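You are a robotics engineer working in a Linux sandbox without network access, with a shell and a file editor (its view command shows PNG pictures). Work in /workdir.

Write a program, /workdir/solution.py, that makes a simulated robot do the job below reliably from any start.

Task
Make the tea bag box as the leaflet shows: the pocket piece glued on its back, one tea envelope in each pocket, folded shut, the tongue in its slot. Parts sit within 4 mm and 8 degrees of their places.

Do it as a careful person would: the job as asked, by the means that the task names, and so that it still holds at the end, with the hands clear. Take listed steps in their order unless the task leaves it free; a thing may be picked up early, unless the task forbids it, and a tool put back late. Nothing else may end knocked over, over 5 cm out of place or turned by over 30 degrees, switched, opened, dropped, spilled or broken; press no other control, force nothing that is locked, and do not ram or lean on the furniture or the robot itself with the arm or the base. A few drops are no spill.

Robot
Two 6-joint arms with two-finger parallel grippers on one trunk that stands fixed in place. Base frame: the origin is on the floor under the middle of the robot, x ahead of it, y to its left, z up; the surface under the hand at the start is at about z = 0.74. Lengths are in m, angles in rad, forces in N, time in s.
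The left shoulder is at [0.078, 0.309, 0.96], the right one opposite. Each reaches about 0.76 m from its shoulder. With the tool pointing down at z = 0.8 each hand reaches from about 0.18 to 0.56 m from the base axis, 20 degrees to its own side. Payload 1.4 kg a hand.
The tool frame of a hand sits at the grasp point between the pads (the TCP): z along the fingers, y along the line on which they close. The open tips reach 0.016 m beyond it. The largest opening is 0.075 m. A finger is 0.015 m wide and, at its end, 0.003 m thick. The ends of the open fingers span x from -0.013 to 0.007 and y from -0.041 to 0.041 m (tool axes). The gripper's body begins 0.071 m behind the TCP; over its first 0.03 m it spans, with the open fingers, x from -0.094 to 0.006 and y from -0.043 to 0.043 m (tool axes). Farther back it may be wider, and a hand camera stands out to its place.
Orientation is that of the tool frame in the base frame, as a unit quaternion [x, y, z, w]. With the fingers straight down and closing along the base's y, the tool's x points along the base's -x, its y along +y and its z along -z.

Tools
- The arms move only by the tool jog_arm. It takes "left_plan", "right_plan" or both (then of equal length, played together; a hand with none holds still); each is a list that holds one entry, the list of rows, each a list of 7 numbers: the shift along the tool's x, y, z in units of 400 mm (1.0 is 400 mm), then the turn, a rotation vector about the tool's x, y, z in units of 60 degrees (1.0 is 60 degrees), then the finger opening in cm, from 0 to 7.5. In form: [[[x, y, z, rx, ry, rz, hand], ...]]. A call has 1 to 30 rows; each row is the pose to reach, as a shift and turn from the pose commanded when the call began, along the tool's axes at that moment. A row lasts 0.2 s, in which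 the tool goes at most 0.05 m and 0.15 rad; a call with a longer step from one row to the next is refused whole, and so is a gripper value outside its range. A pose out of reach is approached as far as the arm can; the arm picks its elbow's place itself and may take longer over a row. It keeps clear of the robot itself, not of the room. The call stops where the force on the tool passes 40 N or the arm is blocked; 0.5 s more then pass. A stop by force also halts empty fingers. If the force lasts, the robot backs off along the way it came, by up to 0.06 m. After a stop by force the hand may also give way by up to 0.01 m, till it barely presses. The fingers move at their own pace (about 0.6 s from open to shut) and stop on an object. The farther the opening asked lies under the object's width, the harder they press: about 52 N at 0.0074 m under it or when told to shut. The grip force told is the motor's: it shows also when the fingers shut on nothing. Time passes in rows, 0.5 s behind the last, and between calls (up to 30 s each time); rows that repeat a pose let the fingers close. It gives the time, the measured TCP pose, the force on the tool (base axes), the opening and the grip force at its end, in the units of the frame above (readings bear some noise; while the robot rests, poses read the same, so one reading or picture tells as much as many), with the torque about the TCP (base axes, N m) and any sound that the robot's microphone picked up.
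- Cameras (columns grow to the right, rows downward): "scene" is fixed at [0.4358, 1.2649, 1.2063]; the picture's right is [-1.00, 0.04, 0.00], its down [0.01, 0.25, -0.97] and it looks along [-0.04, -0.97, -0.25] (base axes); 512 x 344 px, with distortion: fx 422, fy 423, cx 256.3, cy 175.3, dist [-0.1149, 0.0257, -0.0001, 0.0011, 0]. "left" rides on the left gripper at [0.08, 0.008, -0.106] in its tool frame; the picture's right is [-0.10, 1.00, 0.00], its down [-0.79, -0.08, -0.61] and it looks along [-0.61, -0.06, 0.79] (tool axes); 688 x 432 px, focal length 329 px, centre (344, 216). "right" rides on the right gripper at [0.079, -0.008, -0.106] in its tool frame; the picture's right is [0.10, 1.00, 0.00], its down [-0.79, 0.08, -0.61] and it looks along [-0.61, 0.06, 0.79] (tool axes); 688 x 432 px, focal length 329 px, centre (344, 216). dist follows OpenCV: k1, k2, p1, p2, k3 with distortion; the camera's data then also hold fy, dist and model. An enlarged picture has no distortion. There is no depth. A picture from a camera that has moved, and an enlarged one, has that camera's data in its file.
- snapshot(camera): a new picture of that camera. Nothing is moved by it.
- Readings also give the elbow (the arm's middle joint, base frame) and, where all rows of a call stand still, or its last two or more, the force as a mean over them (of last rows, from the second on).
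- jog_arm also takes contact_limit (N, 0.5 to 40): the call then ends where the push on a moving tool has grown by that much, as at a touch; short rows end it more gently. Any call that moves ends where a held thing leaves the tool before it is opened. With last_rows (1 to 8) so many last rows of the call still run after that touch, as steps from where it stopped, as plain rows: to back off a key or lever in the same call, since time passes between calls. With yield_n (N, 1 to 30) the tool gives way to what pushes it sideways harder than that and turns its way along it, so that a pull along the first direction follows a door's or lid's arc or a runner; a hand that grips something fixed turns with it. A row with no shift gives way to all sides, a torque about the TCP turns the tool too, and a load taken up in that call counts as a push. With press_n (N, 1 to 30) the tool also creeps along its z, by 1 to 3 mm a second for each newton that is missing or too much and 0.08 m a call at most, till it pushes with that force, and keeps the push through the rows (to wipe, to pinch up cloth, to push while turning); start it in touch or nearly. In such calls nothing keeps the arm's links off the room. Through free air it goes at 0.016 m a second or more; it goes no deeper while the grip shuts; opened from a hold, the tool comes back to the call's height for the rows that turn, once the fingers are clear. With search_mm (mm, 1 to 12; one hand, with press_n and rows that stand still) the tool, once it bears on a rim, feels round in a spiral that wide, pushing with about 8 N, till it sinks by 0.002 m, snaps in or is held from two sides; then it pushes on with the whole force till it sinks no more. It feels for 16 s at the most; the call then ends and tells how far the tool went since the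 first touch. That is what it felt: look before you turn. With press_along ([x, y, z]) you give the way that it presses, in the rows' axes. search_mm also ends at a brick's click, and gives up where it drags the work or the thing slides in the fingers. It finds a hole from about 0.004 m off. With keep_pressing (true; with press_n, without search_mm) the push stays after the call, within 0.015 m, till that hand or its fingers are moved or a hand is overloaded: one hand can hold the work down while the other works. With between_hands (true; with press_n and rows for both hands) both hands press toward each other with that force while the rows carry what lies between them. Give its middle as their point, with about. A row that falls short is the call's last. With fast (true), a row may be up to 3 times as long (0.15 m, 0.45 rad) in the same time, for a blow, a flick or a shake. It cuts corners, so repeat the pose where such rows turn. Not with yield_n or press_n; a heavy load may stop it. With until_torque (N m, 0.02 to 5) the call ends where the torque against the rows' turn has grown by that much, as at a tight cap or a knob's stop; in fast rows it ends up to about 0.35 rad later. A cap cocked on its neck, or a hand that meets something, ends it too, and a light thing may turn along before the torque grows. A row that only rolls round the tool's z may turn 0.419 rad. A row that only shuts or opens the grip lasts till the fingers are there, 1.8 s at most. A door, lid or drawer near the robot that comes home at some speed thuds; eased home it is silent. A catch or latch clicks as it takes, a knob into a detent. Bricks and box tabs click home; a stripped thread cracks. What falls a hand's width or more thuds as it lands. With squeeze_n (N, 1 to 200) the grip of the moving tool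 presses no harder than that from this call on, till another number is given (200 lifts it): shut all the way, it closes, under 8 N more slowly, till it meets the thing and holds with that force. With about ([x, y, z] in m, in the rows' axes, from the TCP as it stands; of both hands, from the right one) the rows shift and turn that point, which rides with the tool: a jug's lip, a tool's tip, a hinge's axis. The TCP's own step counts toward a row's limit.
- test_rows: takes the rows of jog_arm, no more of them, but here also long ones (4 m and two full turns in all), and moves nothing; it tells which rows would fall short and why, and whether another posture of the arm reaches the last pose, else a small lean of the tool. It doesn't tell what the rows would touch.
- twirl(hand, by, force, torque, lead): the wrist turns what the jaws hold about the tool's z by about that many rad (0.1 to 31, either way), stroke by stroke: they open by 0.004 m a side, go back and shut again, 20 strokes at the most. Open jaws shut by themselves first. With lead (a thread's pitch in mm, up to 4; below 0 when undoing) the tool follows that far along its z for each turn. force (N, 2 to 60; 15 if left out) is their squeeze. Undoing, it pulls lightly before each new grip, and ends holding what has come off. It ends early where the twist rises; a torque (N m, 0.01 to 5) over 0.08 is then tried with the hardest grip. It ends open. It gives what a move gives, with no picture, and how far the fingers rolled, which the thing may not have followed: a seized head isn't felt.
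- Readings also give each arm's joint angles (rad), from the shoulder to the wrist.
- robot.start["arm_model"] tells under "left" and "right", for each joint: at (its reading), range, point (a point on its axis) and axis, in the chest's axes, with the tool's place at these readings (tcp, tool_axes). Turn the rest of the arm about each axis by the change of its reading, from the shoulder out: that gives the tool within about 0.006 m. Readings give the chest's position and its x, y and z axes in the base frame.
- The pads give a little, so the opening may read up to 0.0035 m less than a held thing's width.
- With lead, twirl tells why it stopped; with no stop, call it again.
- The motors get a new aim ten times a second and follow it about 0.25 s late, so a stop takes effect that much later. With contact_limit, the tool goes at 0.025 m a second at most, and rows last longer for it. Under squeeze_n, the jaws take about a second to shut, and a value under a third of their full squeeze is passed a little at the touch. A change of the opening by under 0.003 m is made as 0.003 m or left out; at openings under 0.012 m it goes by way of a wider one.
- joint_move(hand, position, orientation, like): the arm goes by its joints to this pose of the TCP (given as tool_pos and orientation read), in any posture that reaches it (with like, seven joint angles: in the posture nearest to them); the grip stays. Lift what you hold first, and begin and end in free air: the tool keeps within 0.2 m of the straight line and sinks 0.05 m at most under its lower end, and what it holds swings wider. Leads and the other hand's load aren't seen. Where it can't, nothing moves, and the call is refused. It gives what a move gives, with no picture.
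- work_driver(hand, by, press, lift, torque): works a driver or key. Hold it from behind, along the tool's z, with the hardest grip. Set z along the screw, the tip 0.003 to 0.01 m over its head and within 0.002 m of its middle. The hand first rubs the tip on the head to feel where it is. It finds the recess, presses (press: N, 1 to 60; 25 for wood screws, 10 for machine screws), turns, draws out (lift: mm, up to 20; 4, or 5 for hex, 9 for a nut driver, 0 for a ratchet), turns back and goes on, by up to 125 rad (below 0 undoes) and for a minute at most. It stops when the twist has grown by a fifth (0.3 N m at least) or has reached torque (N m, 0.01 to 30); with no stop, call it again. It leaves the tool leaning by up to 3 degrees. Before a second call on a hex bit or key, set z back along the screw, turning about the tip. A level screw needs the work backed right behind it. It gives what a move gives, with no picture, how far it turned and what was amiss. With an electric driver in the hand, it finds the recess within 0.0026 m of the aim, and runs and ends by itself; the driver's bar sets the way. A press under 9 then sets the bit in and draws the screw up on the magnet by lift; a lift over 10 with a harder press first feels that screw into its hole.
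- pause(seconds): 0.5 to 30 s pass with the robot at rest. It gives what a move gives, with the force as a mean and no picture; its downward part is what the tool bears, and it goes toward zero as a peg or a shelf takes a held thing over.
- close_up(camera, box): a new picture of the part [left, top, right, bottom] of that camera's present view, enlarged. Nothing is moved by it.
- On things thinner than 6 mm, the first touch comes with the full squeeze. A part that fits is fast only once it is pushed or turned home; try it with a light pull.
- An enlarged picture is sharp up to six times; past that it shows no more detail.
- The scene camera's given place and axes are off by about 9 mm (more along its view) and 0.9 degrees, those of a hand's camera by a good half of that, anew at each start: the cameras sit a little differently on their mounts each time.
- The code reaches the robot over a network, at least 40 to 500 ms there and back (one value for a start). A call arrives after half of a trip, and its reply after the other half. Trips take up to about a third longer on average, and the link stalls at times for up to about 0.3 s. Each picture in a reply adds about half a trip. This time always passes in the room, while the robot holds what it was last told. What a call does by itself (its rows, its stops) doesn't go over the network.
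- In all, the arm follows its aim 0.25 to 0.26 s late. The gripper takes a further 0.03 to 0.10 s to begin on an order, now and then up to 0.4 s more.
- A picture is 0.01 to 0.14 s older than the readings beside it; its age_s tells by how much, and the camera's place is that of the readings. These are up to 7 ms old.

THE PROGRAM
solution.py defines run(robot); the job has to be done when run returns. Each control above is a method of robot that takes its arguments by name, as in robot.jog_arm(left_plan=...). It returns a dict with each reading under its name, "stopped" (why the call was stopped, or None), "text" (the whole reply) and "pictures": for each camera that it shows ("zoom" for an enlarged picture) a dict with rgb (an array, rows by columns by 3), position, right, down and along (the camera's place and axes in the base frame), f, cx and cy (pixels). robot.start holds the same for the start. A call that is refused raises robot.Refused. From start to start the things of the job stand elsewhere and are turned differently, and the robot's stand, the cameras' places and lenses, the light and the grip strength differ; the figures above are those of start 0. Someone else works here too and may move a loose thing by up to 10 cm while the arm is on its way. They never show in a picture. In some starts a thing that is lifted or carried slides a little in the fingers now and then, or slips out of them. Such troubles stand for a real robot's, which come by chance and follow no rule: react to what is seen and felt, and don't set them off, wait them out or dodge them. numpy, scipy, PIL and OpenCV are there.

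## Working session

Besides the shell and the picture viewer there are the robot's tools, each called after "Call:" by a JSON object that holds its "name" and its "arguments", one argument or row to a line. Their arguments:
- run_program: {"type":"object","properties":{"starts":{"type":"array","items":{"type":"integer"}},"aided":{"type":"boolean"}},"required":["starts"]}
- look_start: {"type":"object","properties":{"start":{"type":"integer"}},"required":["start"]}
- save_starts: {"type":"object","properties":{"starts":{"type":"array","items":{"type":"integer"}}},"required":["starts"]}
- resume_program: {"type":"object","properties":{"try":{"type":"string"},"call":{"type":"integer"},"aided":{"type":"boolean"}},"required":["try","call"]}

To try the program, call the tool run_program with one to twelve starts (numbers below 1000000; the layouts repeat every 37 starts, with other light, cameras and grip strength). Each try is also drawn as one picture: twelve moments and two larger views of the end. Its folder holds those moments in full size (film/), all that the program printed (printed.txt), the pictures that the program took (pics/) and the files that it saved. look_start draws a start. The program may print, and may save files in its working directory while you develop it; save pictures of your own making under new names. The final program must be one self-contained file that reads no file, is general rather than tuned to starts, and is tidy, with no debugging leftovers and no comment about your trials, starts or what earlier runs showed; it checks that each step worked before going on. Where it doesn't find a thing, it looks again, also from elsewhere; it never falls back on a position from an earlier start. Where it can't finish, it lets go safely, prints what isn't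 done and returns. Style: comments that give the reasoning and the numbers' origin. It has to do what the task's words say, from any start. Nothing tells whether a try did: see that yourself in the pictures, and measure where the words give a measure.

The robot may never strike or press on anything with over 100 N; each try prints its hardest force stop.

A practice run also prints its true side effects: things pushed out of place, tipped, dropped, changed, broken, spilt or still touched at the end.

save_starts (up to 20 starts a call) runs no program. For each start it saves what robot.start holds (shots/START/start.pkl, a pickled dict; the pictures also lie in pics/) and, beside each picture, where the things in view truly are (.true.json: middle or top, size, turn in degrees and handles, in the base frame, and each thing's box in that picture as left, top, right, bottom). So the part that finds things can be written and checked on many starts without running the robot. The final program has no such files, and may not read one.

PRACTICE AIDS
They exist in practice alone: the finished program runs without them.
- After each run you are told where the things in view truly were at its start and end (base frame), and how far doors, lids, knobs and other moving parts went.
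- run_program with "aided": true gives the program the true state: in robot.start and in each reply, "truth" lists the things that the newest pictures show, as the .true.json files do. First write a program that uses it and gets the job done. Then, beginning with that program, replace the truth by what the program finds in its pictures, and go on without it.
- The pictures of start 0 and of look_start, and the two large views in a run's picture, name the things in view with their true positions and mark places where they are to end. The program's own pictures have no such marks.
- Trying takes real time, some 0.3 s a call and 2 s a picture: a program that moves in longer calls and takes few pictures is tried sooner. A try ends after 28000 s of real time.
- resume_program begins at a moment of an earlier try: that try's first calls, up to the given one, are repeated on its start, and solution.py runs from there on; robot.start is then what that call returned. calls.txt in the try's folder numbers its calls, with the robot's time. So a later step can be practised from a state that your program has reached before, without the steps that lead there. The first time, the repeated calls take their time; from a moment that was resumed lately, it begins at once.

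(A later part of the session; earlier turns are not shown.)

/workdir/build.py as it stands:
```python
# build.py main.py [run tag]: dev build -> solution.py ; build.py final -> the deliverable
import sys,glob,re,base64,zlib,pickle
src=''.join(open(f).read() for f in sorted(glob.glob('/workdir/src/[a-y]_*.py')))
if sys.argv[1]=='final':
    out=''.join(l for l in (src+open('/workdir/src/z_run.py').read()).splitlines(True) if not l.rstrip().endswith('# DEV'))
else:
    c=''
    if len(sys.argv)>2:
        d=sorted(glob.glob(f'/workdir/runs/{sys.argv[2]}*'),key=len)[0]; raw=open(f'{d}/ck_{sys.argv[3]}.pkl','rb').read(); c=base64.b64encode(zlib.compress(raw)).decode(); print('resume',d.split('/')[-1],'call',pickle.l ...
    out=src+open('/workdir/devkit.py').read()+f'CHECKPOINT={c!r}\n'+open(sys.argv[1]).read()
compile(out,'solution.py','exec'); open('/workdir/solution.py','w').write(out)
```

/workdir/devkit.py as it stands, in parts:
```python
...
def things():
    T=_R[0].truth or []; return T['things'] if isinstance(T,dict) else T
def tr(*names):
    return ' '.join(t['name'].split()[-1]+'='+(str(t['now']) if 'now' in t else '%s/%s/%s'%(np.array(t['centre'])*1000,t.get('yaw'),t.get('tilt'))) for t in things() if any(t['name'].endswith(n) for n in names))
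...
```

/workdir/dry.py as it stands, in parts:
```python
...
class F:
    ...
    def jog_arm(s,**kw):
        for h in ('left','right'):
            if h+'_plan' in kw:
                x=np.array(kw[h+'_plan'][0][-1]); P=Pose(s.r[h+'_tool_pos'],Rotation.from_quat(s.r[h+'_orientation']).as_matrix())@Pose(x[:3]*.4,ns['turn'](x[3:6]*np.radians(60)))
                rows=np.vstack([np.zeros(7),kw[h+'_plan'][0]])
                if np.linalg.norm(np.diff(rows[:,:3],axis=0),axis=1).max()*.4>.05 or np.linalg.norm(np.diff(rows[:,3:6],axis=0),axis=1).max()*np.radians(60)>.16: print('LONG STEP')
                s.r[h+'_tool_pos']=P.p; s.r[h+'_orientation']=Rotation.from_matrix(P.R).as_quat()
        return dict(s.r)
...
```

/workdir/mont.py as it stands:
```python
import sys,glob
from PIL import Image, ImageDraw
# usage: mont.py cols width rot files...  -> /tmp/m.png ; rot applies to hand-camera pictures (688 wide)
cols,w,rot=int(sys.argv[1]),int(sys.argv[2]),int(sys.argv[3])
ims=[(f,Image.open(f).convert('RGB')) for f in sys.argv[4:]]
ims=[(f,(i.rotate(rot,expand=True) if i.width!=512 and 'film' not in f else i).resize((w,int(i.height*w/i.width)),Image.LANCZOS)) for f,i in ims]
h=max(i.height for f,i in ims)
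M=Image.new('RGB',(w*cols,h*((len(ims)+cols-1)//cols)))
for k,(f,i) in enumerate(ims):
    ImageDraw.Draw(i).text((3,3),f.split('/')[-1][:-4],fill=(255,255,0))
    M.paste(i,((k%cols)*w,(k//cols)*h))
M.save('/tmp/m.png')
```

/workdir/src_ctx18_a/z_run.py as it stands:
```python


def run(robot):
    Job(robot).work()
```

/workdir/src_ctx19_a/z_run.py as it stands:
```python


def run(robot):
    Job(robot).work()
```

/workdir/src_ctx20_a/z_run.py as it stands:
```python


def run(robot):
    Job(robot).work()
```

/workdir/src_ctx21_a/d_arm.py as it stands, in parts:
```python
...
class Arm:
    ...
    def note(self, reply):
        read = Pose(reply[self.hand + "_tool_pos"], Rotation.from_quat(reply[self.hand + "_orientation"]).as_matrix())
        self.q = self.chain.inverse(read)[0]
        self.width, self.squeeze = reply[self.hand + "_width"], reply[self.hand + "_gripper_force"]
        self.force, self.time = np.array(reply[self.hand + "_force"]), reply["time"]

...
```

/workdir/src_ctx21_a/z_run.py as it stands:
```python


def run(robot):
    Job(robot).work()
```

```bash
cd /workdir && cat > m52.py <<'E'
def main(job):
    r=job.robot; a=job.left
    rows=lambda cm,n=2:[[[0,0,0,0,0,0,cm]]*n]
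    for cm in (6.81,7.5,6.81,7.5,6.80,7.5,6.79,7.5,6.77,7.5,6.75,7.5,6.73,7.5):
        for k in range(3):
            x=r.jog_arm(left_plan=rows(cm),squeeze_n=7)
            note(cm,x['left_width']*1000,x['left_gripper_force'],np.array(x['left_force']))
E
python3 build.py m52.py; sed -n 150,160p runs/123_start26/calls.txt
```

```text
150 241.5 s jog_arm
151 242.7 s jog_arm
152 243.9 s jog_arm
153 245.2 s jog_arm
154 246.4 s jog_arm
155 247.8 s jog_arm
156 249.2 s jog_arm
157 250.6 s jog_arm
158 252.0 s jog_arm
159 253.5 s jog_arm
160 254.7 s jog_arm
```

```bash
cd /workdir && grep -n "snapshot" runs/123_start26/calls.txt | sed -n 28,34p; sed -n 132,150p runs/123_start26/calls.txt | awk '{printf "%s:%s:%s ",$1,$2,substr($4,1,3)}'
```

```text
106:106 180.8 s snapshot
109:109 185.7 s snapshot
112:112 189.9 s snapshot
116:116 195.2 s snapshot
119:119 199.4 s snapshot
122:122 204.7 s snapshot
125:125 209.4 s snapshot
132:220.1:jog 133:221.1:jog 134:222.2:jog 135:223.2:jog 136:224.2:jog 137:225.2:jog 138:226.5:pau 139:226.8:sna 140:228.3:jog 141:229.5:jog 142:230.8:jog 143:232.0:jog 144:233.8:jog 145:235.2:jog 146:236.6:jog 147:237.9:jog 148:239.1:jog 149:240.3:jog 150:241.5:jog 
```

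Call:
{"name": "resume_program", "arguments": {
  "try": "123_start26",
  "call": 143,
  "aided": true
}}

```text
start 26: the program crashed; ended at 232 s after 0 calls; force stops 0; side effects: none; picture: runs/124_start26/film.png
truly, at the start (base frame, m): tea bag box middle [0.529, 0.104, 0.741], turned 65.0 degrees; pleated pocket piece middle [0.401, 0.409, 0.792], turned -102.0 degrees; tea envelope middle [0.583, -0.125, 0.782], turned -94.0 degrees; tea envelope middle [0.404, -0.112, 0.782], turned -94.0 degrees; tea envelope middle [0.494, -0.119, 0.782], turned -94.0 degrees; tea bag box tongue middle [0.42, 0.155, 0.741], turned to 0.0 degrees (shut 90.0, open 0.0); tea bag box flap middle [0.437, 0.147, 0.741], turned to 0.0 degrees (shut 90.0, open 0.0); tea bag box top middle [0.469, 0.132, 0.741], turned to 0.0 degrees (shut 90.0, open 0.0); craft glue middle [0.54, 0.379, 0.814], turned -102.0 degrees; glue board middle [0.457, 0.397, 0.765], turned -102.0 degrees; tea bag box bottom middle [0.587, 0.076, 0.741], turned to 0.0 degrees (shut 90.0, open 0.0); tea bag box front middle [0.645, 0.049, 0.741], turned to 0.0 degrees (shut 90.0, open 0.0); sachet board middle [0.494, -0.119, 0.753], turned -94.0 degrees
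truly, at the end (base frame, m): tea bag box middle [0.529, 0.104, 0.741], turned 65.0 degrees; pleated pocket piece middle [0.401, 0.409, 0.792], turned -102.0 degrees; tea envelope middle [0.583, -0.125, 0.782], turned -94.0 degrees; tea envelope middle [0.404, -0.112, 0.782], turned -94.0 degrees; tea envelope middle [0.494, -0.119, 0.782], turned -94.0 degrees; glue board middle [0.457, 0.397, 0.765], turned -102.0 degrees; craft glue middle [0.54, 0.379, 0.814], turned -102.0 degrees; tea bag box tongue middle [0.42, 0.155, 0.741], turned to 0.0 degrees (shut 90.0, open 0.0); tea bag box flap middle [0.437, 0.147, 0.741], turned to 0.0 degrees (shut 90.0, open 0.0); tea bag box top middle [0.469, 0.132, 0.741], turned to 0.0 degrees (shut 90.0, open 0.0); linen tray middle [0.675, 0.665, 0.76], turned -90.0 degrees; tea towel middle [0.676, 0.667, 0.761], its own corners [[0.557, 0.738, 0.747], [0.557, 0.582, 0.759], [0.793, 0.596, 0.747], [0.793, 0.737, 0.747]], 32% lying open; tea bag box bottom middle [0.587, 0.076, 0.741], turned to 0.0 degrees (shut 90.0, open 0.0); sachet board middle [0.494, -0.119, 0.753], turned -94.0 degrees; tea bag box front middle [0.645, 0.049, 0.741], turned to 0.0 degrees (shut 90.0, open 0.0)
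truly, parts that move: tea bag box tongue turns from 90 (shut) to 0 (open) degrees: 0 at the start, 0 to 0 on the way, 0 at the end; tea bag box flap turns from 90 (shut) to 0 (open) degrees: 0 at the start, 0 to 0 on the way, 0 at the end; tea bag box top turns from 90 (shut) to 0 (open) degrees: 0 at the start, 0 to 0 on the way, 0 at the end; tea bag box bottom turns from 90 (shut) to 0 (open) degrees: 0 at the start, 0 to 0 on the way, 0 at the end; tea bag box front turns from 90 (shut) to 0 (open) degrees: 0 at the start, 0 to 0 on the way, 0 at the end
Traceback (most recent call last):
  File "solution.py", line 2619, in run
    robot=_R[0]=Log(robot); job=cls(robot); c=robot.start['pictures']['scene']
                                ~~~^^^^^^^
  File "solution.py", line 1546, in __init__
    super().__init__(robot)
    ~~~~~~~~~~~~~~~~^^^^^^^
  File "solution.py", line 1335, in __init__
    super().__init__(robot)
    ~~~~~~~~~~~~~~~~^^^^^^^
  File "solution.py", line 980, in __init__
    self.arms = {hand: Arm(robot, hand) for hand in ("left", "right")}
                       ~~~^^^^^^^^^^^^^
  File "solution.py", line 636, in __init__
    picture = robot.start["pictures"][hand]
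              ~~~~~~~~~~~~~~~~~~~~~~~^^^^^^
KeyError: 'left'
```

```bash
cd /workdir; cat runs/124*/out.txt | awk '{printf "%s/%.1f/%s  ", $3,$4,$5; if (NR%6==0) print ""}'; grep -B3 -A3 "shut on" runs/115_start83/out.txt | head -20 | cut -c1-200; grep "shut on" runs/115_start74/out.txt | sed -n 4,8p
```

```text
#173 t263   ease take the piece 1.2415
#177 t268   sight piece 0.9337 ([352.6 212.6 791.7] mm, [ 116.5   19.9 -117.2] deg) [-0.91 1.56 5.31]
#186 t276   sight piece 0.9541 ([352.6 212.4 792.2] mm, [ 116.3   20.4 -116.8] deg) [ 0.01 -0.17 0.49]
#191 t282   shut on piece 0.0686 0.1 [ 0.2 -0.6 0.1]
#193 t285   shut on piece 0.0687 0.1 [-0.1 -0.2 0.5]
#195 t287   shut on piece 0.0678 0.1 [ 0.5 -0.3 -0.4]
#197 t290   shut on piece 0.0678 0.0 [ 0. -0.2 0.3]
#199 t292   shut on piece 0.0687 0.1 [-0.8 -0.7 -0.2]
#201 t295   shut on piece 0.0685 0.0 [0.5 0.1 0.2]
#203 t298   shut on piece 0.0685 0.0 [-0.2 0.8 -0.6]
#205 t300   shut on piece 0.0675 0.0 [ 0.4 -0.2 0.3]
#207 t303   shut on piece 0.0675 0.1 [ 0.4 -0.2 -0.1]
#208 t304 TROUBLE lay the pocket piece ready the fingers have missed the piece box=[389. -90. 741.]/-67.0/0 piece=[327. 201. 792.]/-71.0/90 envelope=[ 475. -322.  782.]/-82.0/90 envelope=[ 386. -334. 
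#220 t319   spot left box 0.9321 ([394.8 -86.8 742.5] mm, [   0.3    0.5 -157.4] deg)
#220 t319   spot left piece 0.8559 ([357.9 211.  779.9] mm, [ 115.1   17.7 -119.1] deg)
--
#242 t344   sight piece 0.6701 ([352.2 212.  792.5] mm, [ 116.7   19.8 -116.9] deg) [ 0.57 -1.63 0.2 ]
#250 t351   sight piece 0.7344 ([359.6 214.4 790.5] mm, [ 116.1   20.9 -116.3] deg) [ 7.39 2.45 -2.02]
#254 t355   sight piece 0.6904 ([360.3 214.8 790.3] mm, [ 116.1   20.8 -116.3] deg) [ 0.72 0.4 -0.28]
#259 t361   shut on piece 0.0687 0.0 [-1.5 0.8 0.2]
#329 t532   shut on piece 0.0692 0.0 [0. 0. 0.2]
#332 t536   shut on piece 0.0676 8.5 [-0.1 -0.4 -0.3]
#435 t677   shut on box 0.0679 9.2 [1.9 2.3 3. ]
#485 t750   shut on green 0.0557 6.0 [0.2 0. 1.4]
#524 t812   shut on green 0.0552 8.3 [1. 0.4 0.5]
```

```bash
cd /workdir && cat > m52.py <<'E'
def main(job):
    r=job.robot
    rows=lambda cm,n=2:[[[0,0,0,0,0,0,cm]]*n]
    note(r.start['left_width'],r.start['left_gripper_force'])
    for cm in (6.81,7.5,6.81,7.5,6.80,7.5,6.79,7.5,6.77,7.5,6.75,7.5,6.73,7.5,6.7,7.5,6.65,7.5,6.6,7.5,6.55,7.5):
        for k in range(3):
            x=r.jog_arm(left_plan=rows(cm),squeeze_n=7)
            note(cm,x['left_width']*1000,x['left_gripper_force'],np.array(x['left_force']))
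E
python3 build.py m52.py 118_start87 s7
```

```text
resume 118_start87 call 737
```

Call:
{"name": "resume_program", "arguments": {
  "try": "123_start26",
  "call": 143,
  "aided": true
}}

```text
start 26: the program ran to its end; ended at 317 s after 66 calls; force stops 0; side effects: none; picture: runs/125_start26/film.png
truly, at the start (base frame, m): tea bag box middle [0.529, 0.104, 0.741], turned 65.0 degrees; pleated pocket piece middle [0.401, 0.409, 0.792], turned -102.0 degrees; tea envelope middle [0.583, -0.125, 0.782], turned -94.0 degrees; tea envelope middle [0.404, -0.112, 0.782], turned -94.0 degrees; tea envelope middle [0.494, -0.119, 0.782], turned -94.0 degrees; tea bag box tongue middle [0.42, 0.155, 0.741], turned to 0.0 degrees (shut 90.0, open 0.0); tea bag box flap middle [0.437, 0.147, 0.741], turned to 0.0 degrees (shut 90.0, open 0.0); tea bag box top middle [0.469, 0.132, 0.741], turned to 0.0 degrees (shut 90.0, open 0.0); craft glue middle [0.54, 0.379, 0.814], turned -102.0 degrees; glue board middle [0.457, 0.397, 0.765], turned -102.0 degrees; tea bag box bottom middle [0.587, 0.076, 0.741], turned to 0.0 degrees (shut 90.0, open 0.0); tea bag box front middle [0.645, 0.049, 0.741], turned to 0.0 degrees (shut 90.0, open 0.0); sachet board middle [0.494, -0.119, 0.753], turned -94.0 degrees
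truly, at the end (base frame, m): tea bag box middle [0.529, 0.104, 0.741], turned 65.0 degrees; pleated pocket piece middle [0.402, 0.411, 0.792], turned -102.0 degrees; tea envelope middle [0.583, -0.125, 0.782], turned -94.0 degrees; tea envelope middle [0.404, -0.112, 0.782], turned -94.0 degrees; tea envelope middle [0.494, -0.119, 0.782], turned -94.0 degrees; glue board middle [0.457, 0.397, 0.765], turned -102.0 degrees; craft glue middle [0.54, 0.379, 0.814], turned -102.0 degrees; tea bag box tongue middle [0.42, 0.155, 0.741], turned to 0.0 degrees (shut 90.0, open 0.0); tea bag box flap middle [0.437, 0.147, 0.741], turned to 0.0 degrees (shut 90.0, open 0.0); tea bag box top middle [0.469, 0.132, 0.741], turned to 0.0 degrees (shut 90.0, open 0.0); linen tray middle [0.675, 0.665, 0.76], turned -90.0 degrees; tea towel middle [0.676, 0.667, 0.761], its own corners [[0.557, 0.738, 0.747], [0.557, 0.582, 0.759], [0.793, 0.596, 0.747], [0.793, 0.737, 0.747]], 32% lying open; tea bag box bottom middle [0.587, 0.076, 0.741], turned to 0.0 degrees (shut 90.0, open 0.0); sachet board middle [0.494, -0.119, 0.753], turned -94.0 degrees; tea bag box front middle [0.645, 0.049, 0.741], turned to 0.0 degrees (shut 90.0, open 0.0)
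truly, parts that move: tea bag box tongue turns from 90 (shut) to 0 (open) degrees: 0 at the start, 0 to 0 on the way, 0 at the end; tea bag box flap turns from 90 (shut) to 0 (open) degrees: 0 at the start, 0 to 0 on the way, 0 at the end; tea bag box top turns from 90 (shut) to 0 (open) degrees: 0 at the start, 0 to 0 on the way, 0 at the end; tea bag box bottom turns from 90 (shut) to 0 (open) degrees: 0 at the start, 0 to 0 on the way, 0 at the end; tea bag box front turns from 90 (shut) to 0 (open) degrees: 0 at the start, 0 to 0 on the way, 0 at the end
```

```bash
cd /workdir; head -1 runs/125*/out.txt; tail -n +2 runs/125*/out.txt | awk '{printf "%s/%.1f/%s  ", $3,$4,$5; if (NR%6==0) print ""}'
```

```text
#737 t869 0.0749 0.0
6.81/68.6/0.1  6.81/68.6/0.0  6.81/68.6/0.0  7.5/74.9/0.0  7.5/74.9/0.1  7.5/74.9/0.0  
6.81/69.6/0.1  6.81/69.6/0.1  6.81/69.6/0.1  7.5/74.9/0.1  7.5/74.9/0.1  7.5/74.9/0.0  
6.8/69.0/0.1  6.8/69.0/0.0  6.8/69.0/0.0  7.5/74.9/0.0  7.5/74.9/0.0  7.5/74.9/0.1  
6.79/69.0/0.0  6.79/69.0/0.1  6.79/69.0/0.1  7.5/74.9/0.0  7.5/74.9/0.1  7.5/74.9/0.1  
6.77/69.0/0.0  6.77/69.0/0.1  6.77/69.0/0.1  7.5/74.9/0.1  7.5/74.9/0.0  7.5/74.9/0.0  
6.75/66.7/0.0  6.75/66.7/0.1  6.75/66.7/0.1  7.5/74.9/0.0  7.5/74.9/0.2  7.5/74.9/0.0  
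6.73/66.3/0.0  6.73/66.3/0.1  6.73/66.3/0.2  7.5/74.9/0.1  7.5/74.9/0.1  7.5/74.9/0.1  
6.7/66.0/0.1  6.7/66.0/0.1  6.7/66.0/0.0  7.5/74.9/0.0  7.5/74.9/0.1  7.5/74.9/0.1  
6.65/66.0/0.1  6.65/66.0/0.0  6.65/66.0/0.1  7.5/74.9/0.2  7.5/74.9/0.1  7.5/74.9/0.1  
6.6/66.0/0.1  6.6/66.0/0.0  6.6/66.0/0.0  7.5/74.9/0.1  7.5/74.9/0.1  7.5/74.9/0.0  
6.55/66.0/0.0  6.55/66.0/0.1  6.55/66.0/0.0  7.5/74.9/0.1  7.5/74.9/0.1  7.5/74.9/0.0  
end/0.0/0.5829  
```

```bash
cd /workdir && sed -n 1,60p src/h_glue.py; grep -n -A12 "def lay_piece" src/h_glue.py; cat > m52.py <<'E'
def main(job):
    r=job.robot
    r.snapshot(camera='left'); r.close_up(camera='scene',box=[150,130,400,300]); note(things())
E
python3 build.py m52.py 118_start87 s7
```

```text
# ------------------------------------------------------------------------------------------------
# Steps 1 and 2 of the leaflet: the pocket piece is glued on the back panel.
# ------------------------------------------------------------------------------------------------
# Across the pleats from above, with the camera at either end.
TOP_GRIPS = [Pose(vec(12, 0, 22), pointing(yaw, pitch)) for pitch in (0, 15, -15, 28) for yaw in (0, 180)]
# The same for placing the piece: leaning so, the camera sees the blank's far end between the fingers.
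PLACING_GRIPS = [Pose(vec(11, 0, 23), pointing(yaw, pitch)) for pitch in (12, 19) for yaw in (0, 180)]
# Glue goes on in rows of dots (9 mm wide), well inside the piece's plate: v of two rows and of spare ones, and u of the dots.
ROWS, DOTS = (-18, 18, 0, -28, 28, -9, 9), range(-25, 26, 10)
OPEN_TIME = 280     # s; the glue dries in about 300 (measured), without changing its look


def upright_grip(pitch):
    """Across the standing piece's pleats. Its plate is wider than the open hand, so the fingers'
    slanting edge (47 degrees off their line) has to pass it, by 6 mm."""
    u = max(0.7 * pitch - 29.5, -19.5)
    return grip_at(HEEL, vec(u, 0, max(11, 6 + (u + 44.5) * np.tan(np.radians(47 - pitch)))), 180, pitch - 90)


class Gluer(Hands):
    def __init__(self, robot):
        super().__init__(robot)
        self.rows = list(ROWS)      # those that are still bare
        self.dabbed = {}            # the others, with the time at which each was made

    def placing_grips(self, blank, least=0.1):
        """The grips with which the left hand can set the piece on the blank, if that has this pose, and still can
        if the piece turns by 7 degrees between the pads."""
        eases = [(self.room.ease(self.left, [(blank @ g @ hinged(TIP, a)).shifted(Z * h) for a in (-7, 7) for h in (0.005, 0.03)]
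                                 + [blank @ g @ back(0.04)], ("box", "table"), 0.075), g) for g in PLACING_GRIPS]
        return [g for ease, g in eases if ease > 0.3] or [g for ease, g in eases if ease > least]

    def fetch_blank(self):
        """If the blank is out of the left hand's easy reach, the shut fingertips drag it nearer. They press on its
        middle (u = 25) unless there is glue, and go 12 mm farther, since the arm gives by that much."""
        footprint = dotted(BLANK.points)

        def tips(pose, u, arm):
            point = pose @ vec(u, 0, 0)
            return grip_at(HEEL, point, heading(point - arm.chain.base), 20)

        for attempt in range(5):
            blank, bare = self.where["box"], len(self.rows) == len(ROWS)
            if self.placing_grips(blank, 0.3 if bare and attempt < 4 else 0.1):
                return
            shifts = sorted((vec(x, y, 0) for x in range(-160, 161, 20) for y in range(-160, 161, 20) if x or y), key=np.linalg.norm)
            options = [(d + 0.012 * unit(d), u, arm) for d in shifts
                       if self.clear_of(blank.shifted(d) @ footprint, ("box",)) > 0.005 and self.placing_grips(blank.shifted(d - 0.01 * unit(d)), 0.3)
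                       for u in (25, 65, -66, 115)[not bare:] for arm in self.arms.values()]
            shift, u, arm = first_good(options, lambda o: self.room.ease(o[2], [
                tips(blank.shifted(d), *o[1:]).shifted(Z * h) for d in (0, o[0]) for h in (0, 0.05)], ("box", "table"), 0.0), "fetch the blank")
            self.park(self.room.other(arm))
            arm.opening = 0
            self.room.travel(arm, tips(blank, u, arm).shifted(Z * 0.05))
            if self.sight(self.look(arm), "box") < 0.01:
                arm.creep(tips(blank, u, arm).shifted(Z * 0.004), step=0.015)
                arm.press(5, 0.012)
                for share in np.linspace(0, 1, int(np.linalg.norm(shift) / 0.01) + 2)[1:]:
69:    def lay_piece(self):
70-        """The piece stands on its end: it is laid on its back, so that it can be taken from above."""
71-        self.fetch_blank()
72-        self.lay_ready("piece", (0.32, 0.2), self.left, self.placing_grips(self.where["box"]),
73-                       [upright_grip(pitch) for pitch in (45, 40, 35, 30, 25, 20, 16, 12, 8, 4, 0, -4)], TOP_GRIPS)
74-
75-    def take_bottle(self):
76-        self.find_bottle()
77-        arm, bottle = self.left, self.where["bottle"]
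78-        ahead = heading(bottle.p - arm.chain.base) - bottle.yaw
79-        grip = self.approach(arm, "bottle", [Pose(vec(0, 0, 82), pointing(ahead + yaw, pitch))
80-                                             for yaw in (0, -20, 20, -40) for pitch in (30, 38, 22, 45)], 0.04)
81-        arm.creep(self.where["bottle"] @ grip, step=0.015)
resume 118_start87 call 737
```

Call:
{"name": "resume_program", "arguments": {
  "try": "123_start26",
  "call": 143,
  "aided": true
}}

```text
start 26: the program ran to its end; ended at 233 s after 2 calls; force stops 0; side effects: none; picture: runs/126_start26/film.png
truly, at the start (base frame, m): tea bag box middle [0.529, 0.104, 0.741], turned 65.0 degrees; pleated pocket piece middle [0.401, 0.409, 0.792], turned -102.0 degrees; tea envelope middle [0.583, -0.125, 0.782], turned -94.0 degrees; tea envelope middle [0.404, -0.112, 0.782], turned -94.0 degrees; tea envelope middle [0.494, -0.119, 0.782], turned -94.0 degrees; tea bag box tongue middle [0.42, 0.155, 0.741], turned to 0.0 degrees (shut 90.0, open 0.0); tea bag box flap middle [0.437, 0.147, 0.741], turned to 0.0 degrees (shut 90.0, open 0.0); tea bag box top middle [0.469, 0.132, 0.741], turned to 0.0 degrees (shut 90.0, open 0.0); craft glue middle [0.54, 0.379, 0.814], turned -102.0 degrees; glue board middle [0.457, 0.397, 0.765], turned -102.0 degrees; tea bag box bottom middle [0.587, 0.076, 0.741], turned to 0.0 degrees (shut 90.0, open 0.0); tea bag box front middle [0.645, 0.049, 0.741], turned to 0.0 degrees (shut 90.0, open 0.0); sachet board middle [0.494, -0.119, 0.753], turned -94.0 degrees
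truly, at the end (base frame, m): tea bag box middle [0.529, 0.104, 0.741], turned 65.0 degrees; pleated pocket piece middle [0.401, 0.409, 0.792], turned -102.0 degrees; tea envelope middle [0.583, -0.125, 0.782], turned -94.0 degrees; tea envelope middle [0.404, -0.112, 0.782], turned -94.0 degrees; tea envelope middle [0.494, -0.119, 0.782], turned -94.0 degrees; glue board middle [0.457, 0.397, 0.765], turned -102.0 degrees; craft glue middle [0.54, 0.379, 0.814], turned -102.0 degrees; tea bag box tongue middle [0.42, 0.155, 0.741], turned to 0.0 degrees (shut 90.0, open 0.0); tea bag box flap middle [0.437, 0.147, 0.741], turned to 0.0 degrees (shut 90.0, open 0.0); tea bag box top middle [0.469, 0.132, 0.741], turned to 0.0 degrees (shut 90.0, open 0.0); linen tray middle [0.675, 0.665, 0.76], turned -90.0 degrees; tea towel middle [0.676, 0.667, 0.761], its own corners [[0.557, 0.738, 0.747], [0.557, 0.582, 0.759], [0.793, 0.596, 0.747], [0.793, 0.737, 0.747]], 32% lying open; tea bag box bottom middle [0.587, 0.076, 0.741], turned to 0.0 degrees (shut 90.0, open 0.0); sachet board middle [0.494, -0.119, 0.753], turned -94.0 degrees; tea bag box front middle [0.645, 0.049, 0.741], turned to 0.0 degrees (shut 90.0, open 0.0)
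truly, parts that move: tea bag box tongue turns from 90 (shut) to 0 (open) degrees: 0 at the start, 0 to 0 on the way, 0 at the end; tea bag box flap turns from 90 (shut) to 0 (open) degrees: 0 at the start, 0 to 0 on the way, 0 at the end; tea bag box top turns from 90 (shut) to 0 (open) degrees: 0 at the start, 0 to 0 on the way, 0 at the end; tea bag box bottom turns from 90 (shut) to 0 (open) degrees: 0 at the start, 0 to 0 on the way, 0 at the end; tea bag box front turns from 90 (shut) to 0 (open) degrees: 0 at the start, 0 to 0 on the way, 0 at the end
```

```bash
cd /workdir && ls runs/126*/pics | tail; python3 mont.py 2 700 0 $(ls -t runs/126*/pics/*.png | head -2)
```

```text
175_left.json
175_left.png
176_zoom.json
176_zoom.png
```

View /tmp/m.png

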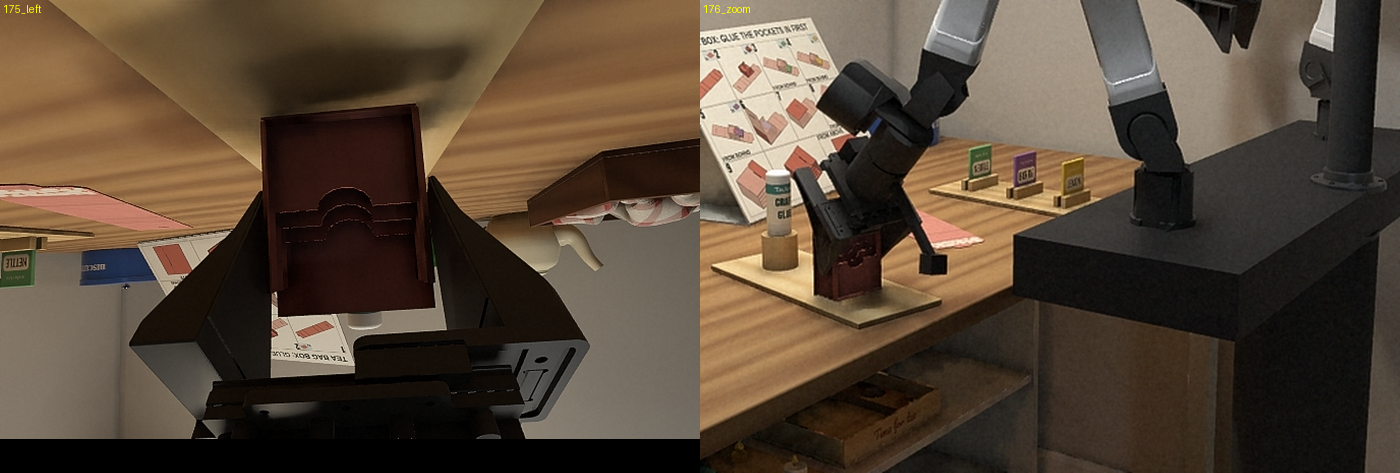

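```bash
cd /workdir && cat > m52.py <<'E'
def main(job):
    r=job.robot
    rows=lambda cm,n=2:[[[0,0,0,0,0,0,cm]]*n]
    r.snapshot(camera='left')
    for cm in (6.9,6.6,6.3,6.0,7.5):
        for k in range(3):
            x=r.jog_arm(left_plan=rows(cm),squeeze_n=7)
            note(cm,x['left_width']*1000,x['left_gripper_force'],np.array(x['left_force']),tr('piece'))
        r.snapshot(camera='left')
    note([t for t in things() if 'piece' in t['name']]); note(x['text'])
E
python3 build.py m52.py 118_start87 s7
```

```text
resume 118_start87 call 737
```

Call:
{"name": "resume_program", "arguments": {
  "try": "123_start26",
  "call": 143,
  "aided": true
}}

```text
start 26: the program ran to its end; ended at 254 s after 21 calls; force stops 0; side effects: none; picture: runs/127_start26/film.png
truly, at the start (base frame, m): tea bag box middle [0.529, 0.104, 0.741], turned 65.0 degrees; pleated pocket piece middle [0.401, 0.409, 0.792], turned -102.0 degrees; tea envelope middle [0.583, -0.125, 0.782], turned -94.0 degrees; tea envelope middle [0.404, -0.112, 0.782], turned -94.0 degrees; tea envelope middle [0.494, -0.119, 0.782], turned -94.0 degrees; tea bag box tongue middle [0.42, 0.155, 0.741], turned to 0.0 degrees (shut 90.0, open 0.0); tea bag box flap middle [0.437, 0.147, 0.741], turned to 0.0 degrees (shut 90.0, open 0.0); tea bag box top middle [0.469, 0.132, 0.741], turned to 0.0 degrees (shut 90.0, open 0.0); craft glue middle [0.54, 0.379, 0.814], turned -102.0 degrees; glue board middle [0.457, 0.397, 0.765], turned -102.0 degrees; tea bag box bottom middle [0.587, 0.076, 0.741], turned to 0.0 degrees (shut 90.0, open 0.0); tea bag box front middle [0.645, 0.049, 0.741], turned to 0.0 degrees (shut 90.0, open 0.0); sachet board middle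 [0.494, -0.119, 0.753], turned -94.0 degrees
truly, at the end (base frame, m): tea bag box middle [0.529, 0.104, 0.741], turned 65.0 degrees; pleated pocket piece middle [0.402, 0.411, 0.792], turned -102.0 degrees; tea envelope middle [0.583, -0.125, 0.782], turned -94.0 degrees; tea envelope middle [0.404, -0.112, 0.782], turned -94.0 degrees; tea envelope middle [0.494, -0.119, 0.782], turned -94.0 degrees; glue board middle [0.457, 0.397, 0.765], turned -102.0 degrees; craft glue middle [0.54, 0.379, 0.814], turned -102.0 degrees; tea bag box tongue middle [0.42, 0.155, 0.741], turned to 0.0 degrees (shut 90.0, open 0.0); tea bag box flap middle [0.437, 0.147, 0.741], turned to 0.0 degrees (shut 90.0, open 0.0); tea bag box top middle [0.469, 0.132, 0.741], turned to 0.0 degrees (shut 90.0, open 0.0); linen tray middle [0.675, 0.665, 0.76], turned -90.0 degrees; tea towel middle [0.676, 0.667, 0.761], its own corners [[0.557, 0.738, 0.747], [0.557, 0.582, 0.759], [0.793, 0.596, 0.747], [0.793, 0.737, 0.747]], 32% lying open; tea bag box bottom middle [0.587, 0.076, 0.741], turned to 0.0 degrees (shut 90.0, open 0.0); sachet board middle [0.494, -0.119, 0.753], turned -94.0 degrees; tea bag box front middle [0.645, 0.049, 0.741], turned to 0.0 degrees (shut 90.0, open 0.0)
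truly, parts that move: tea bag box tongue turns from 90 (shut) to 0 (open) degrees: 0 at the start, 0 to 0 on the way, 0 at the end; tea bag box flap turns from 90 (shut) to 0 (open) degrees: 0 at the start, 0 to 0 on the way, 0 at the end; tea bag box top turns from 90 (shut) to 0 (open) degrees: 0 at the start, 0 to 0 on the way, 0 at the end; tea bag box bottom turns from 90 (shut) to 0 (open) degrees: 0 at the start, 0 to 0 on the way, 0 at the end; tea bag box front turns from 90 (shut) to 0 (open) degrees: 0 at the start, 0 to 0 on the way, 0 at the end
```

```bash
cd /workdir && cat runs/127*/out.txt | cut -c1-330 | head -22; python3 - <<'E'
import glob,cv2,numpy as np
fs=sorted(glob.glob('/workdir/runs/127*/pics/*_left.png'))[-6:]; print(fs[0])
ims=[cv2.resize(cv2.imread(f)[90:340,220:470],None,fx=2,fy=2,interpolation=cv2.INTER_CUBIC) for f in fs]
ims=[(255*(i/255.)**0.6).astype(np.uint8) for i in ims]
cv2.imwrite('/tmp/m.png',np.vstack([np.hstack(ims[:3]),np.hstack(ims[3:])]))
E
```

```text
#739 t234 6.9 69.0 0.2 [ 0.6 0.4 -0.1] piece=[402. 411. 793.]/-102.0/90
#740 t235 6.9 69.0 0.7 [-0.6 0.9 0. ] piece=[402. 411. 793.]/-102.0/90
#741 t236 6.9 69.0 0.3 [-0.7 0.1 0. ] piece=[402. 411. 793.]/-102.0/90
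#743 t238 6.6 68.0 7.2 [ 0.4 -0.6 -0.4] piece=[402. 411. 792.]/-102.0/90
#744 t240 6.6 68.0 7.2 [ 0.4 -0.1 0.1] piece=[402. 411. 792.]/-102.0/90
#745 t241 6.6 68.0 7.1 [ 0.2 -1.1 0.3] piece=[402. 411. 792.]/-102.0/90
#747 t243 6.3 68.0 7.6 [-0.2 -0.8 -0.2] piece=[402. 411. 792.]/-102.0/90
#748 t244 6.3 68.0 7.4 [-0.7 -0.6 0.1] piece=[402. 411. 792.]/-102.0/90
#749 t245 6.3 68.0 7.3 [-0.1 0. -0.3] piece=[402. 411. 792.]/-102.0/90
#751 t247 6.0 68.0 7.7 [0.8 0.2 0.2] piece=[402. 411. 792.]/-102.0/90
#752 t248 6.0 68.0 8.2 [-0.1 -0.7 1. ] piece=[402. 411. 792.]/-102.0/90
#753 t249 6.0 68.0 7.5 [ 0.4 0.1 -0.2] piece=[402. 411. 793.]/-102.0/90
#755 t251 7.5 74.9 0.0 [0.1 0.1 0.4] piece=[402. 411. 792.]/-102.0/90
#756 t252 7.5 74.9 0.1 [-0.6 -0.3 0. ] piece=[402. 411. 792.]/-102.0/90
#757 t253 7.5 74.9 0.0 [ 0.1 -0.4 -0.2] piece=[402. 411. 792.]/-102.0/90
#758 t253 [{'name': 'pleated pocket piece', 'centre': [0.402, 0.411, 0.792], 'size': [0.078, 0.089, 0.036], 'yaw': -102.0, 'tilt': 90, 'foot_top_z': [0.748, 0.837]}]
#758 t253 time: 253.4
left_tool_pos: [0.3963, 0.4114, 0.7865]
left_orientation: [0.115, 0.922, -0.039, 0.368]
left_force: [0.1, -0.4, -0.2]
left_mean force: [-0.16, -0.22, -0.11]
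left_torque: [-0.05, 0.0, 0.0]
/workdir/runs/127_start26/pics/175_left.png
```

```bash
cd /workdir && cat > m52.py <<'E'
def main(job):
    r=job.robot
    rows=lambda cm,n=2:[[[0,0,0,0,0,0,cm]]*n]
    for cm in (6.81,7.5,6.9,6.6,6.3,6.0,7.5,6.9,6.6,6.3,7.5):
        for k in range(2):
            x=r.jog_arm(left_plan=rows(cm),squeeze_n=7)
        if cm<7 or 1: r.snapshot(camera='left')
        note(cm,x['left_width']*1000,x['left_gripper_force'],np.array(x['left_force']),tr('piece'),[t['size'] for t in things() if 'piece' in t['name']])
E
python3 build.py m52.py 118_start87 s7
```

```text
resume 118_start87 call 737
```

Call:
{"name": "resume_program", "arguments": {
  "try": "123_start26",
  "call": 143,
  "aided": true
}}

```text
start 26: the program ran to its end; ended at 267 s after 33 calls; force stops 0; side effects: none; picture: runs/128_start26/film.png
truly, at the start (base frame, m): tea bag box middle [0.529, 0.104, 0.741], turned 65.0 degrees; pleated pocket piece middle [0.401, 0.409, 0.792], turned -102.0 degrees; tea envelope middle [0.583, -0.125, 0.782], turned -94.0 degrees; tea envelope middle [0.404, -0.112, 0.782], turned -94.0 degrees; tea envelope middle [0.494, -0.119, 0.782], turned -94.0 degrees; tea bag box tongue middle [0.42, 0.155, 0.741], turned to 0.0 degrees (shut 90.0, open 0.0); tea bag box flap middle [0.437, 0.147, 0.741], turned to 0.0 degrees (shut 90.0, open 0.0); tea bag box top middle [0.469, 0.132, 0.741], turned to 0.0 degrees (shut 90.0, open 0.0); craft glue middle [0.54, 0.379, 0.814], turned -102.0 degrees; glue board middle [0.457, 0.397, 0.765], turned -102.0 degrees; tea bag box bottom middle [0.587, 0.076, 0.741], turned to 0.0 degrees (shut 90.0, open 0.0); tea bag box front middle [0.645, 0.049, 0.741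], turned to 0.0 degrees (shut 90.0, open 0.0); sachet board middle [0.494, -0.119, 0.753], turned -94.0 degrees
truly, at the end (base frame, m): tea bag box middle [0.529, 0.104, 0.741], turned 65.0 degrees; pleated pocket piece middle [0.402, 0.411, 0.792], turned -102.0 degrees; tea envelope middle [0.583, -0.125, 0.782], turned -94.0 degrees; tea envelope middle [0.404, -0.112, 0.782], turned -94.0 degrees; tea envelope middle [0.494, -0.119, 0.782], turned -94.0 degrees; glue board middle [0.457, 0.397, 0.765], turned -102.0 degrees; craft glue middle [0.54, 0.379, 0.814], turned -102.0 degrees; tea bag box tongue middle [0.42, 0.155, 0.741], turned to 0.0 degrees (shut 90.0, open 0.0); tea bag box flap middle [0.437, 0.147, 0.741], turned to 0.0 degrees (shut 90.0, open 0.0); tea bag box top middle [0.469, 0.132, 0.741], turned to 0.0 degrees (shut 90.0, open 0.0); linen tray middle [0.675, 0.665, 0.76], turned -90.0 degrees; tea towel middle [0.676, 0.667, 0.761], its own corners [[0.557, 0.738, 0.747], [0.557, 0.582, 0.759], [0.793, 0.596, 0.747], [0.793, 0.737, 0.747]], 32% lying open; tea bag box bottom middle [0.587, 0.076, 0.741], turned to 0.0 degrees (shut 90.0, open 0.0); sachet board middle [0.494, -0.119, 0.753], turned -94.0 degrees; tea bag box front middle [0.645, 0.049, 0.741], turned to 0.0 degrees (shut 90.0, open 0.0)
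truly, parts that move: tea bag box tongue turns from 90 (shut) to 0 (open) degrees: 0 at the start, 0 to 0 on the way, 0 at the end; tea bag box flap turns from 90 (shut) to 0 (open) degrees: 0 at the start, 0 to 0 on the way, 0 at the end; tea bag box top turns from 90 (shut) to 0 (open) degrees: 0 at the start, 0 to 0 on the way, 0 at the end; tea bag box bottom turns from 90 (shut) to 0 (open) degrees: 0 at the start, 0 to 0 on the way, 0 at the end; tea bag box front turns from 90 (shut) to 0 (open) degrees: 0 at the start, 0 to 0 on the way, 0 at the end
```

```bash
cd /workdir && cat runs/128*/out.txt | cut -c1-330 | head -22; python3 - <<'E'
import glob,cv2,numpy as np
fs=sorted(glob.glob('/workdir/runs/128*/pics/*_left.png'))[-11:][:6]; print(fs[0])
ims=[cv2.resize(cv2.imread(f)[90:340,220:470],None,fx=2,fy=2,interpolation=cv2.INTER_CUBIC) for f in fs]
ims=[(255*(i/255.)**0.6).astype(np.uint8) for i in ims]
cv2.imwrite('/tmp/m.png',np.vstack([np.hstack(ims[:3]),np.hstack(ims[3:])]))
E
```

```text
#740 t235 6.81 68.6 0.0 [ 0. 0.4 -0.1] piece=[402. 411. 792.]/-102.0/90 [[0.078, 0.089, 0.036]]
#743 t238 7.5 74.9 0.2 [-0.2 0.8 0.4] piece=[402. 411. 792.]/-102.0/90 [[0.078, 0.089, 0.036]]
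#746 t241 6.9 69.6 0.0 [ 0. 0. -0.2] piece=[402. 411. 792.]/-102.0/90 [[0.078, 0.089, 0.036]]
#749 t244 6.6 65.7 0.1 [-0.7 0.2 0.6] piece=[402. 411. 792.]/-102.0/90 [[0.078, 0.089, 0.036]]
#752 t248 6.3 64.4 7.6 [-0.7 0.5 0.4] piece=[402. 411. 792.]/-102.0/90 [[0.078, 0.089, 0.036]]
#755 t251 6.0 64.4 7.3 [-0.3 -0.1 -0.3] piece=[402. 411. 792.]/-102.0/90 [[0.078, 0.089, 0.036]]
#758 t254 7.5 74.9 0.0 [ 0.4 -0.1 -0.1] piece=[402. 411. 792.]/-102.0/90 [[0.078, 0.089, 0.036]]
#761 t257 6.9 69.0 0.0 [-0.8 0.2 0.6] piece=[402. 411. 792.]/-102.0/90 [[0.078, 0.089, 0.036]]
#764 t260 6.6 65.3 1.1 [-0.2 -0.6 -0.2] piece=[402. 411. 792.]/-102.0/90 [[0.078, 0.089, 0.036]]
#767 t263 6.3 64.4 7.6 [ 0.6 0.7 -0.1] piece=[402. 411. 792.]/-102.0/90 [[0.078, 0.089, 0.036]]
#770 t266 7.5 74.9 0.1 [ 0. -0.4 -0.3] piece=[402. 411. 792.]/-102.0/90 [[0.078, 0.089, 0.036]]
#770 t266 end cpu 0.6268
/workdir/runs/128_start26/pics/177_left.png
```

```bash
cd /workdir && cat > m52.py <<'E'
def main(job):
    r=job.robot
    rows=lambda cm,n=2:[[[0,0,0,0,0,0,cm]]*n]
    for rep in range(30):
        out=[]
        for cm,lim in ((7.2,7),(6.895,7),(6.59,7))+(((6.59,9),) if rep>=20 else ())+((7.5,7),):
            x=r.jog_arm(left_plan=rows(cm),squeeze_n=lim)
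            out.append('%.1f/%.1f'%(x['left_width']*1000,x['left_gripper_force']))
        note(*out)
E
python3 build.py m52.py 118_start87 s7; grep -m1 -B1 "shut on piece" runs/115_start79/out.txt | cut -c1-100;  n=$(grep -m1 "shut on piece" runs/115_start79/out.txt | cut -d' ' -f1 | tr -d '#'); sed -n $((n-9)),$((n))p runs/115_start79/calls.txt
```

```text
resume 118_start87 call 737
#154 t222   sight piece 0.8978 ([417.2 276.8 787.7] mm, [-124.3    6.   124.9] deg) [0.13 1.28 0.3 ]
#160 t228   shut on piece 0.0678 8.2 [-0.9 -0.1 -0.2]
151 219.7 s jog_arm
152 220.5 s jog_arm
153 221.6 s pause
154 221.6 s snapshot
155 222.8 s jog_arm
156 223.8 s jog_arm
157 224.7 s jog_arm
158 225.7 s jog_arm
159 226.9 s jog_arm
160 227.9 s jog_arm
```

Call:
{"name": "resume_program", "arguments": {
  "try": "123_start26",
  "call": 143,
  "aided": true
}}

```text
start 26: the program ran to its end; ended at 412 s after 130 calls; force stops 0; side effects: none; picture: runs/129_start26/film.png
truly, at the start (base frame, m): tea bag box middle [0.529, 0.104, 0.741], turned 65.0 degrees; pleated pocket piece middle [0.401, 0.409, 0.792], turned -102.0 degrees; tea envelope middle [0.583, -0.125, 0.782], turned -94.0 degrees; tea envelope middle [0.404, -0.112, 0.782], turned -94.0 degrees; tea envelope middle [0.494, -0.119, 0.782], turned -94.0 degrees; tea bag box tongue middle [0.42, 0.155, 0.741], turned to 0.0 degrees (shut 90.0, open 0.0); tea bag box flap middle [0.437, 0.147, 0.741], turned to 0.0 degrees (shut 90.0, open 0.0); tea bag box top middle [0.469, 0.132, 0.741], turned to 0.0 degrees (shut 90.0, open 0.0); craft glue middle [0.54, 0.379, 0.814], turned -102.0 degrees; glue board middle [0.457, 0.397, 0.765], turned -102.0 degrees; tea bag box bottom middle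 [0.587, 0.076, 0.741], turned to 0.0 degrees (shut 90.0, open 0.0); tea bag box front middle [0.645, 0.049, 0.741], turned to 0.0 degrees (shut 90.0, open 0.0); sachet board middle [0.494, -0.119, 0.753], turned -94.0 degrees
truly, at the end (base frame, m): tea bag box middle [0.529, 0.104, 0.741], turned 65.0 degrees; pleated pocket piece middle [0.401, 0.41, 0.792], turned -102.0 degrees; tea envelope middle [0.583, -0.125, 0.782], turned -94.0 degrees; tea envelope middle [0.404, -0.112, 0.782], turned -94.0 degrees; tea envelope middle [0.494, -0.119, 0.782], turned -94.0 degrees; glue board middle [0.457, 0.397, 0.765], turned -102.0 degrees; craft glue middle [0.54, 0.379, 0.814], turned -102.0 degrees; tea bag box tongue middle [0.42, 0.155, 0.741], turned to 0.0 degrees (shut 90.0, open 0.0); tea bag box flap middle [0.437, 0.147, 0.741], turned to 0.0 degrees (shut 90.0, open 0.0); tea bag box top middle [0.469, 0.132, 0.741], turned to 0.0 degrees (shut 90.0, open 0.0); linen tray middle [0.675, 0.665, 0.76], turned -90.0 degrees; tea towel middle [0.676, 0.667, 0.761], its own corners [[0.557, 0.738, 0.747], [0.557, 0.582, 0.759], [0.793, 0.596, 0.747], [0.793, 0.737, 0.747]], 32% lying open; tea bag box bottom middle [0.587, 0.076, 0.741], turned to 0.0 degrees (shut 90.0, open 0.0); sachet board middle [0.494, -0.119, 0.753], turned -94.0 degrees; tea bag box front middle [0.645, 0.049, 0.741], turned to 0.0 degrees (shut 90.0, open 0.0)
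truly, parts that move: tea bag box tongue turns from 90 (shut) to 0 (open) degrees: 0 at the start, 0 to 0 on the way, 0 at the end; tea bag box flap turns from 90 (shut) to 0 (open) degrees: 0 at the start, 0 to 0 on the way, 0 at the end; tea bag box top turns from 90 (shut) to 0 (open) degrees: 0 at the start, 0 to 0 on the way, 0 at the end; tea bag box bottom turns from 90 (shut) to 0 (open) degrees: 0 at the start, 0 to 0 on the way, 0 at the end; tea bag box front turns from 90 (shut) to 0 (open) degrees: 0 at the start, 0 to 0 on the way, 0 at the end
```

```bash
cd /workdir; cut -d' ' -f3- runs/129*/out.txt | paste - - 
```

```text
71.9/0.1 68.6/3.1 68.0/6.9 74.9/0.0	71.9/0.0 68.6/2.6 68.3/5.8 74.9/0.0
71.9/0.0 68.6/3.2 68.0/8.7 74.9/0.0	71.9/0.0 69.0/0.7 68.0/7.8 74.9/0.1
71.9/0.0 68.6/3.0 68.3/4.9 74.9/0.0	71.9/0.0 69.0/0.6 68.0/8.0 74.9/0.1
71.9/0.0 68.6/3.2 68.0/7.9 74.9/0.0	71.9/0.0 68.6/2.8 68.0/5.4 74.9/0.0
71.9/0.0 68.6/3.2 67.7/8.9 74.9/0.1	71.9/0.0 68.6/2.5 68.0/6.5 74.9/0.0
71.9/0.0 69.0/0.1 68.0/8.3 74.9/0.1	71.9/0.2 68.6/3.2 68.0/6.3 74.9/0.0
71.9/0.0 68.6/3.0 68.0/6.1 74.9/0.1	71.9/0.0 68.6/3.0 68.0/7.3 74.9/0.2
71.9/0.0 68.6/2.8 68.3/5.4 74.9/0.0	71.9/0.0 68.6/2.9 68.0/7.0 74.9/0.1
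71.9/0.0 68.6/3.2 68.0/6.6 74.9/0.0	71.9/0.1 69.0/0.2 68.0/8.1 74.9/0.0
71.9/0.0 68.6/3.2 68.0/6.5 74.9/0.1	71.9/0.1 68.6/3.1 68.0/7.3 74.9/0.1
71.9/0.1 68.6/2.6 68.0/7.1 68.0/7.1 74.9/0.1	71.9/0.0 68.6/3.2 68.0/7.9 68.0/7.4 74.9/0.1
71.9/0.1 68.6/2.9 68.0/7.1 68.0/7.1 74.9/0.0	71.9/0.1 68.6/3.3 68.0/7.2 68.0/7.4 74.9/0.1
71.9/0.1 68.6/3.3 68.0/7.9 68.0/7.6 74.9/0.0	71.9/0.0 69.0/0.5 68.0/6.4 68.0/6.7 74.9/0.0
71.9/0.1 69.0/0.4 67.7/8.3 67.7/8.6 74.9/0.0	71.9/0.0 68.6/2.5 68.3/5.5 68.3/5.9 74.9/0.2
71.9/0.0 68.6/3.0 68.0/5.3 68.0/5.6 74.9/0.1	71.9/0.0 68.6/2.6 68.0/5.5 68.0/6.1 74.9/0.1
end cpu 0.6588	
```

```bash
cd /workdir && cat > m52.py <<'E'
def main(job):
    r=job.robot
    rows=lambda cm,n=2:[[[0,0,0,0,0,0,cm]]*n]
    for lim in (7,7.9,9,11):
      for rep in range(20 if lim<8 else 10):
        out=[]
        for cm in (7.2,6.895,6.59,7.5):
            x=r.jog_arm(left_plan=rows(cm),squeeze_n=lim)
            out.append('%.1f/%.1f'%(x['left_width']*1000,x['left_gripper_force']))
        note(lim,*out[1:3])
E
python3 build.py m52.py 118_start87 s7
```

```text
resume 118_start87 call 737
```

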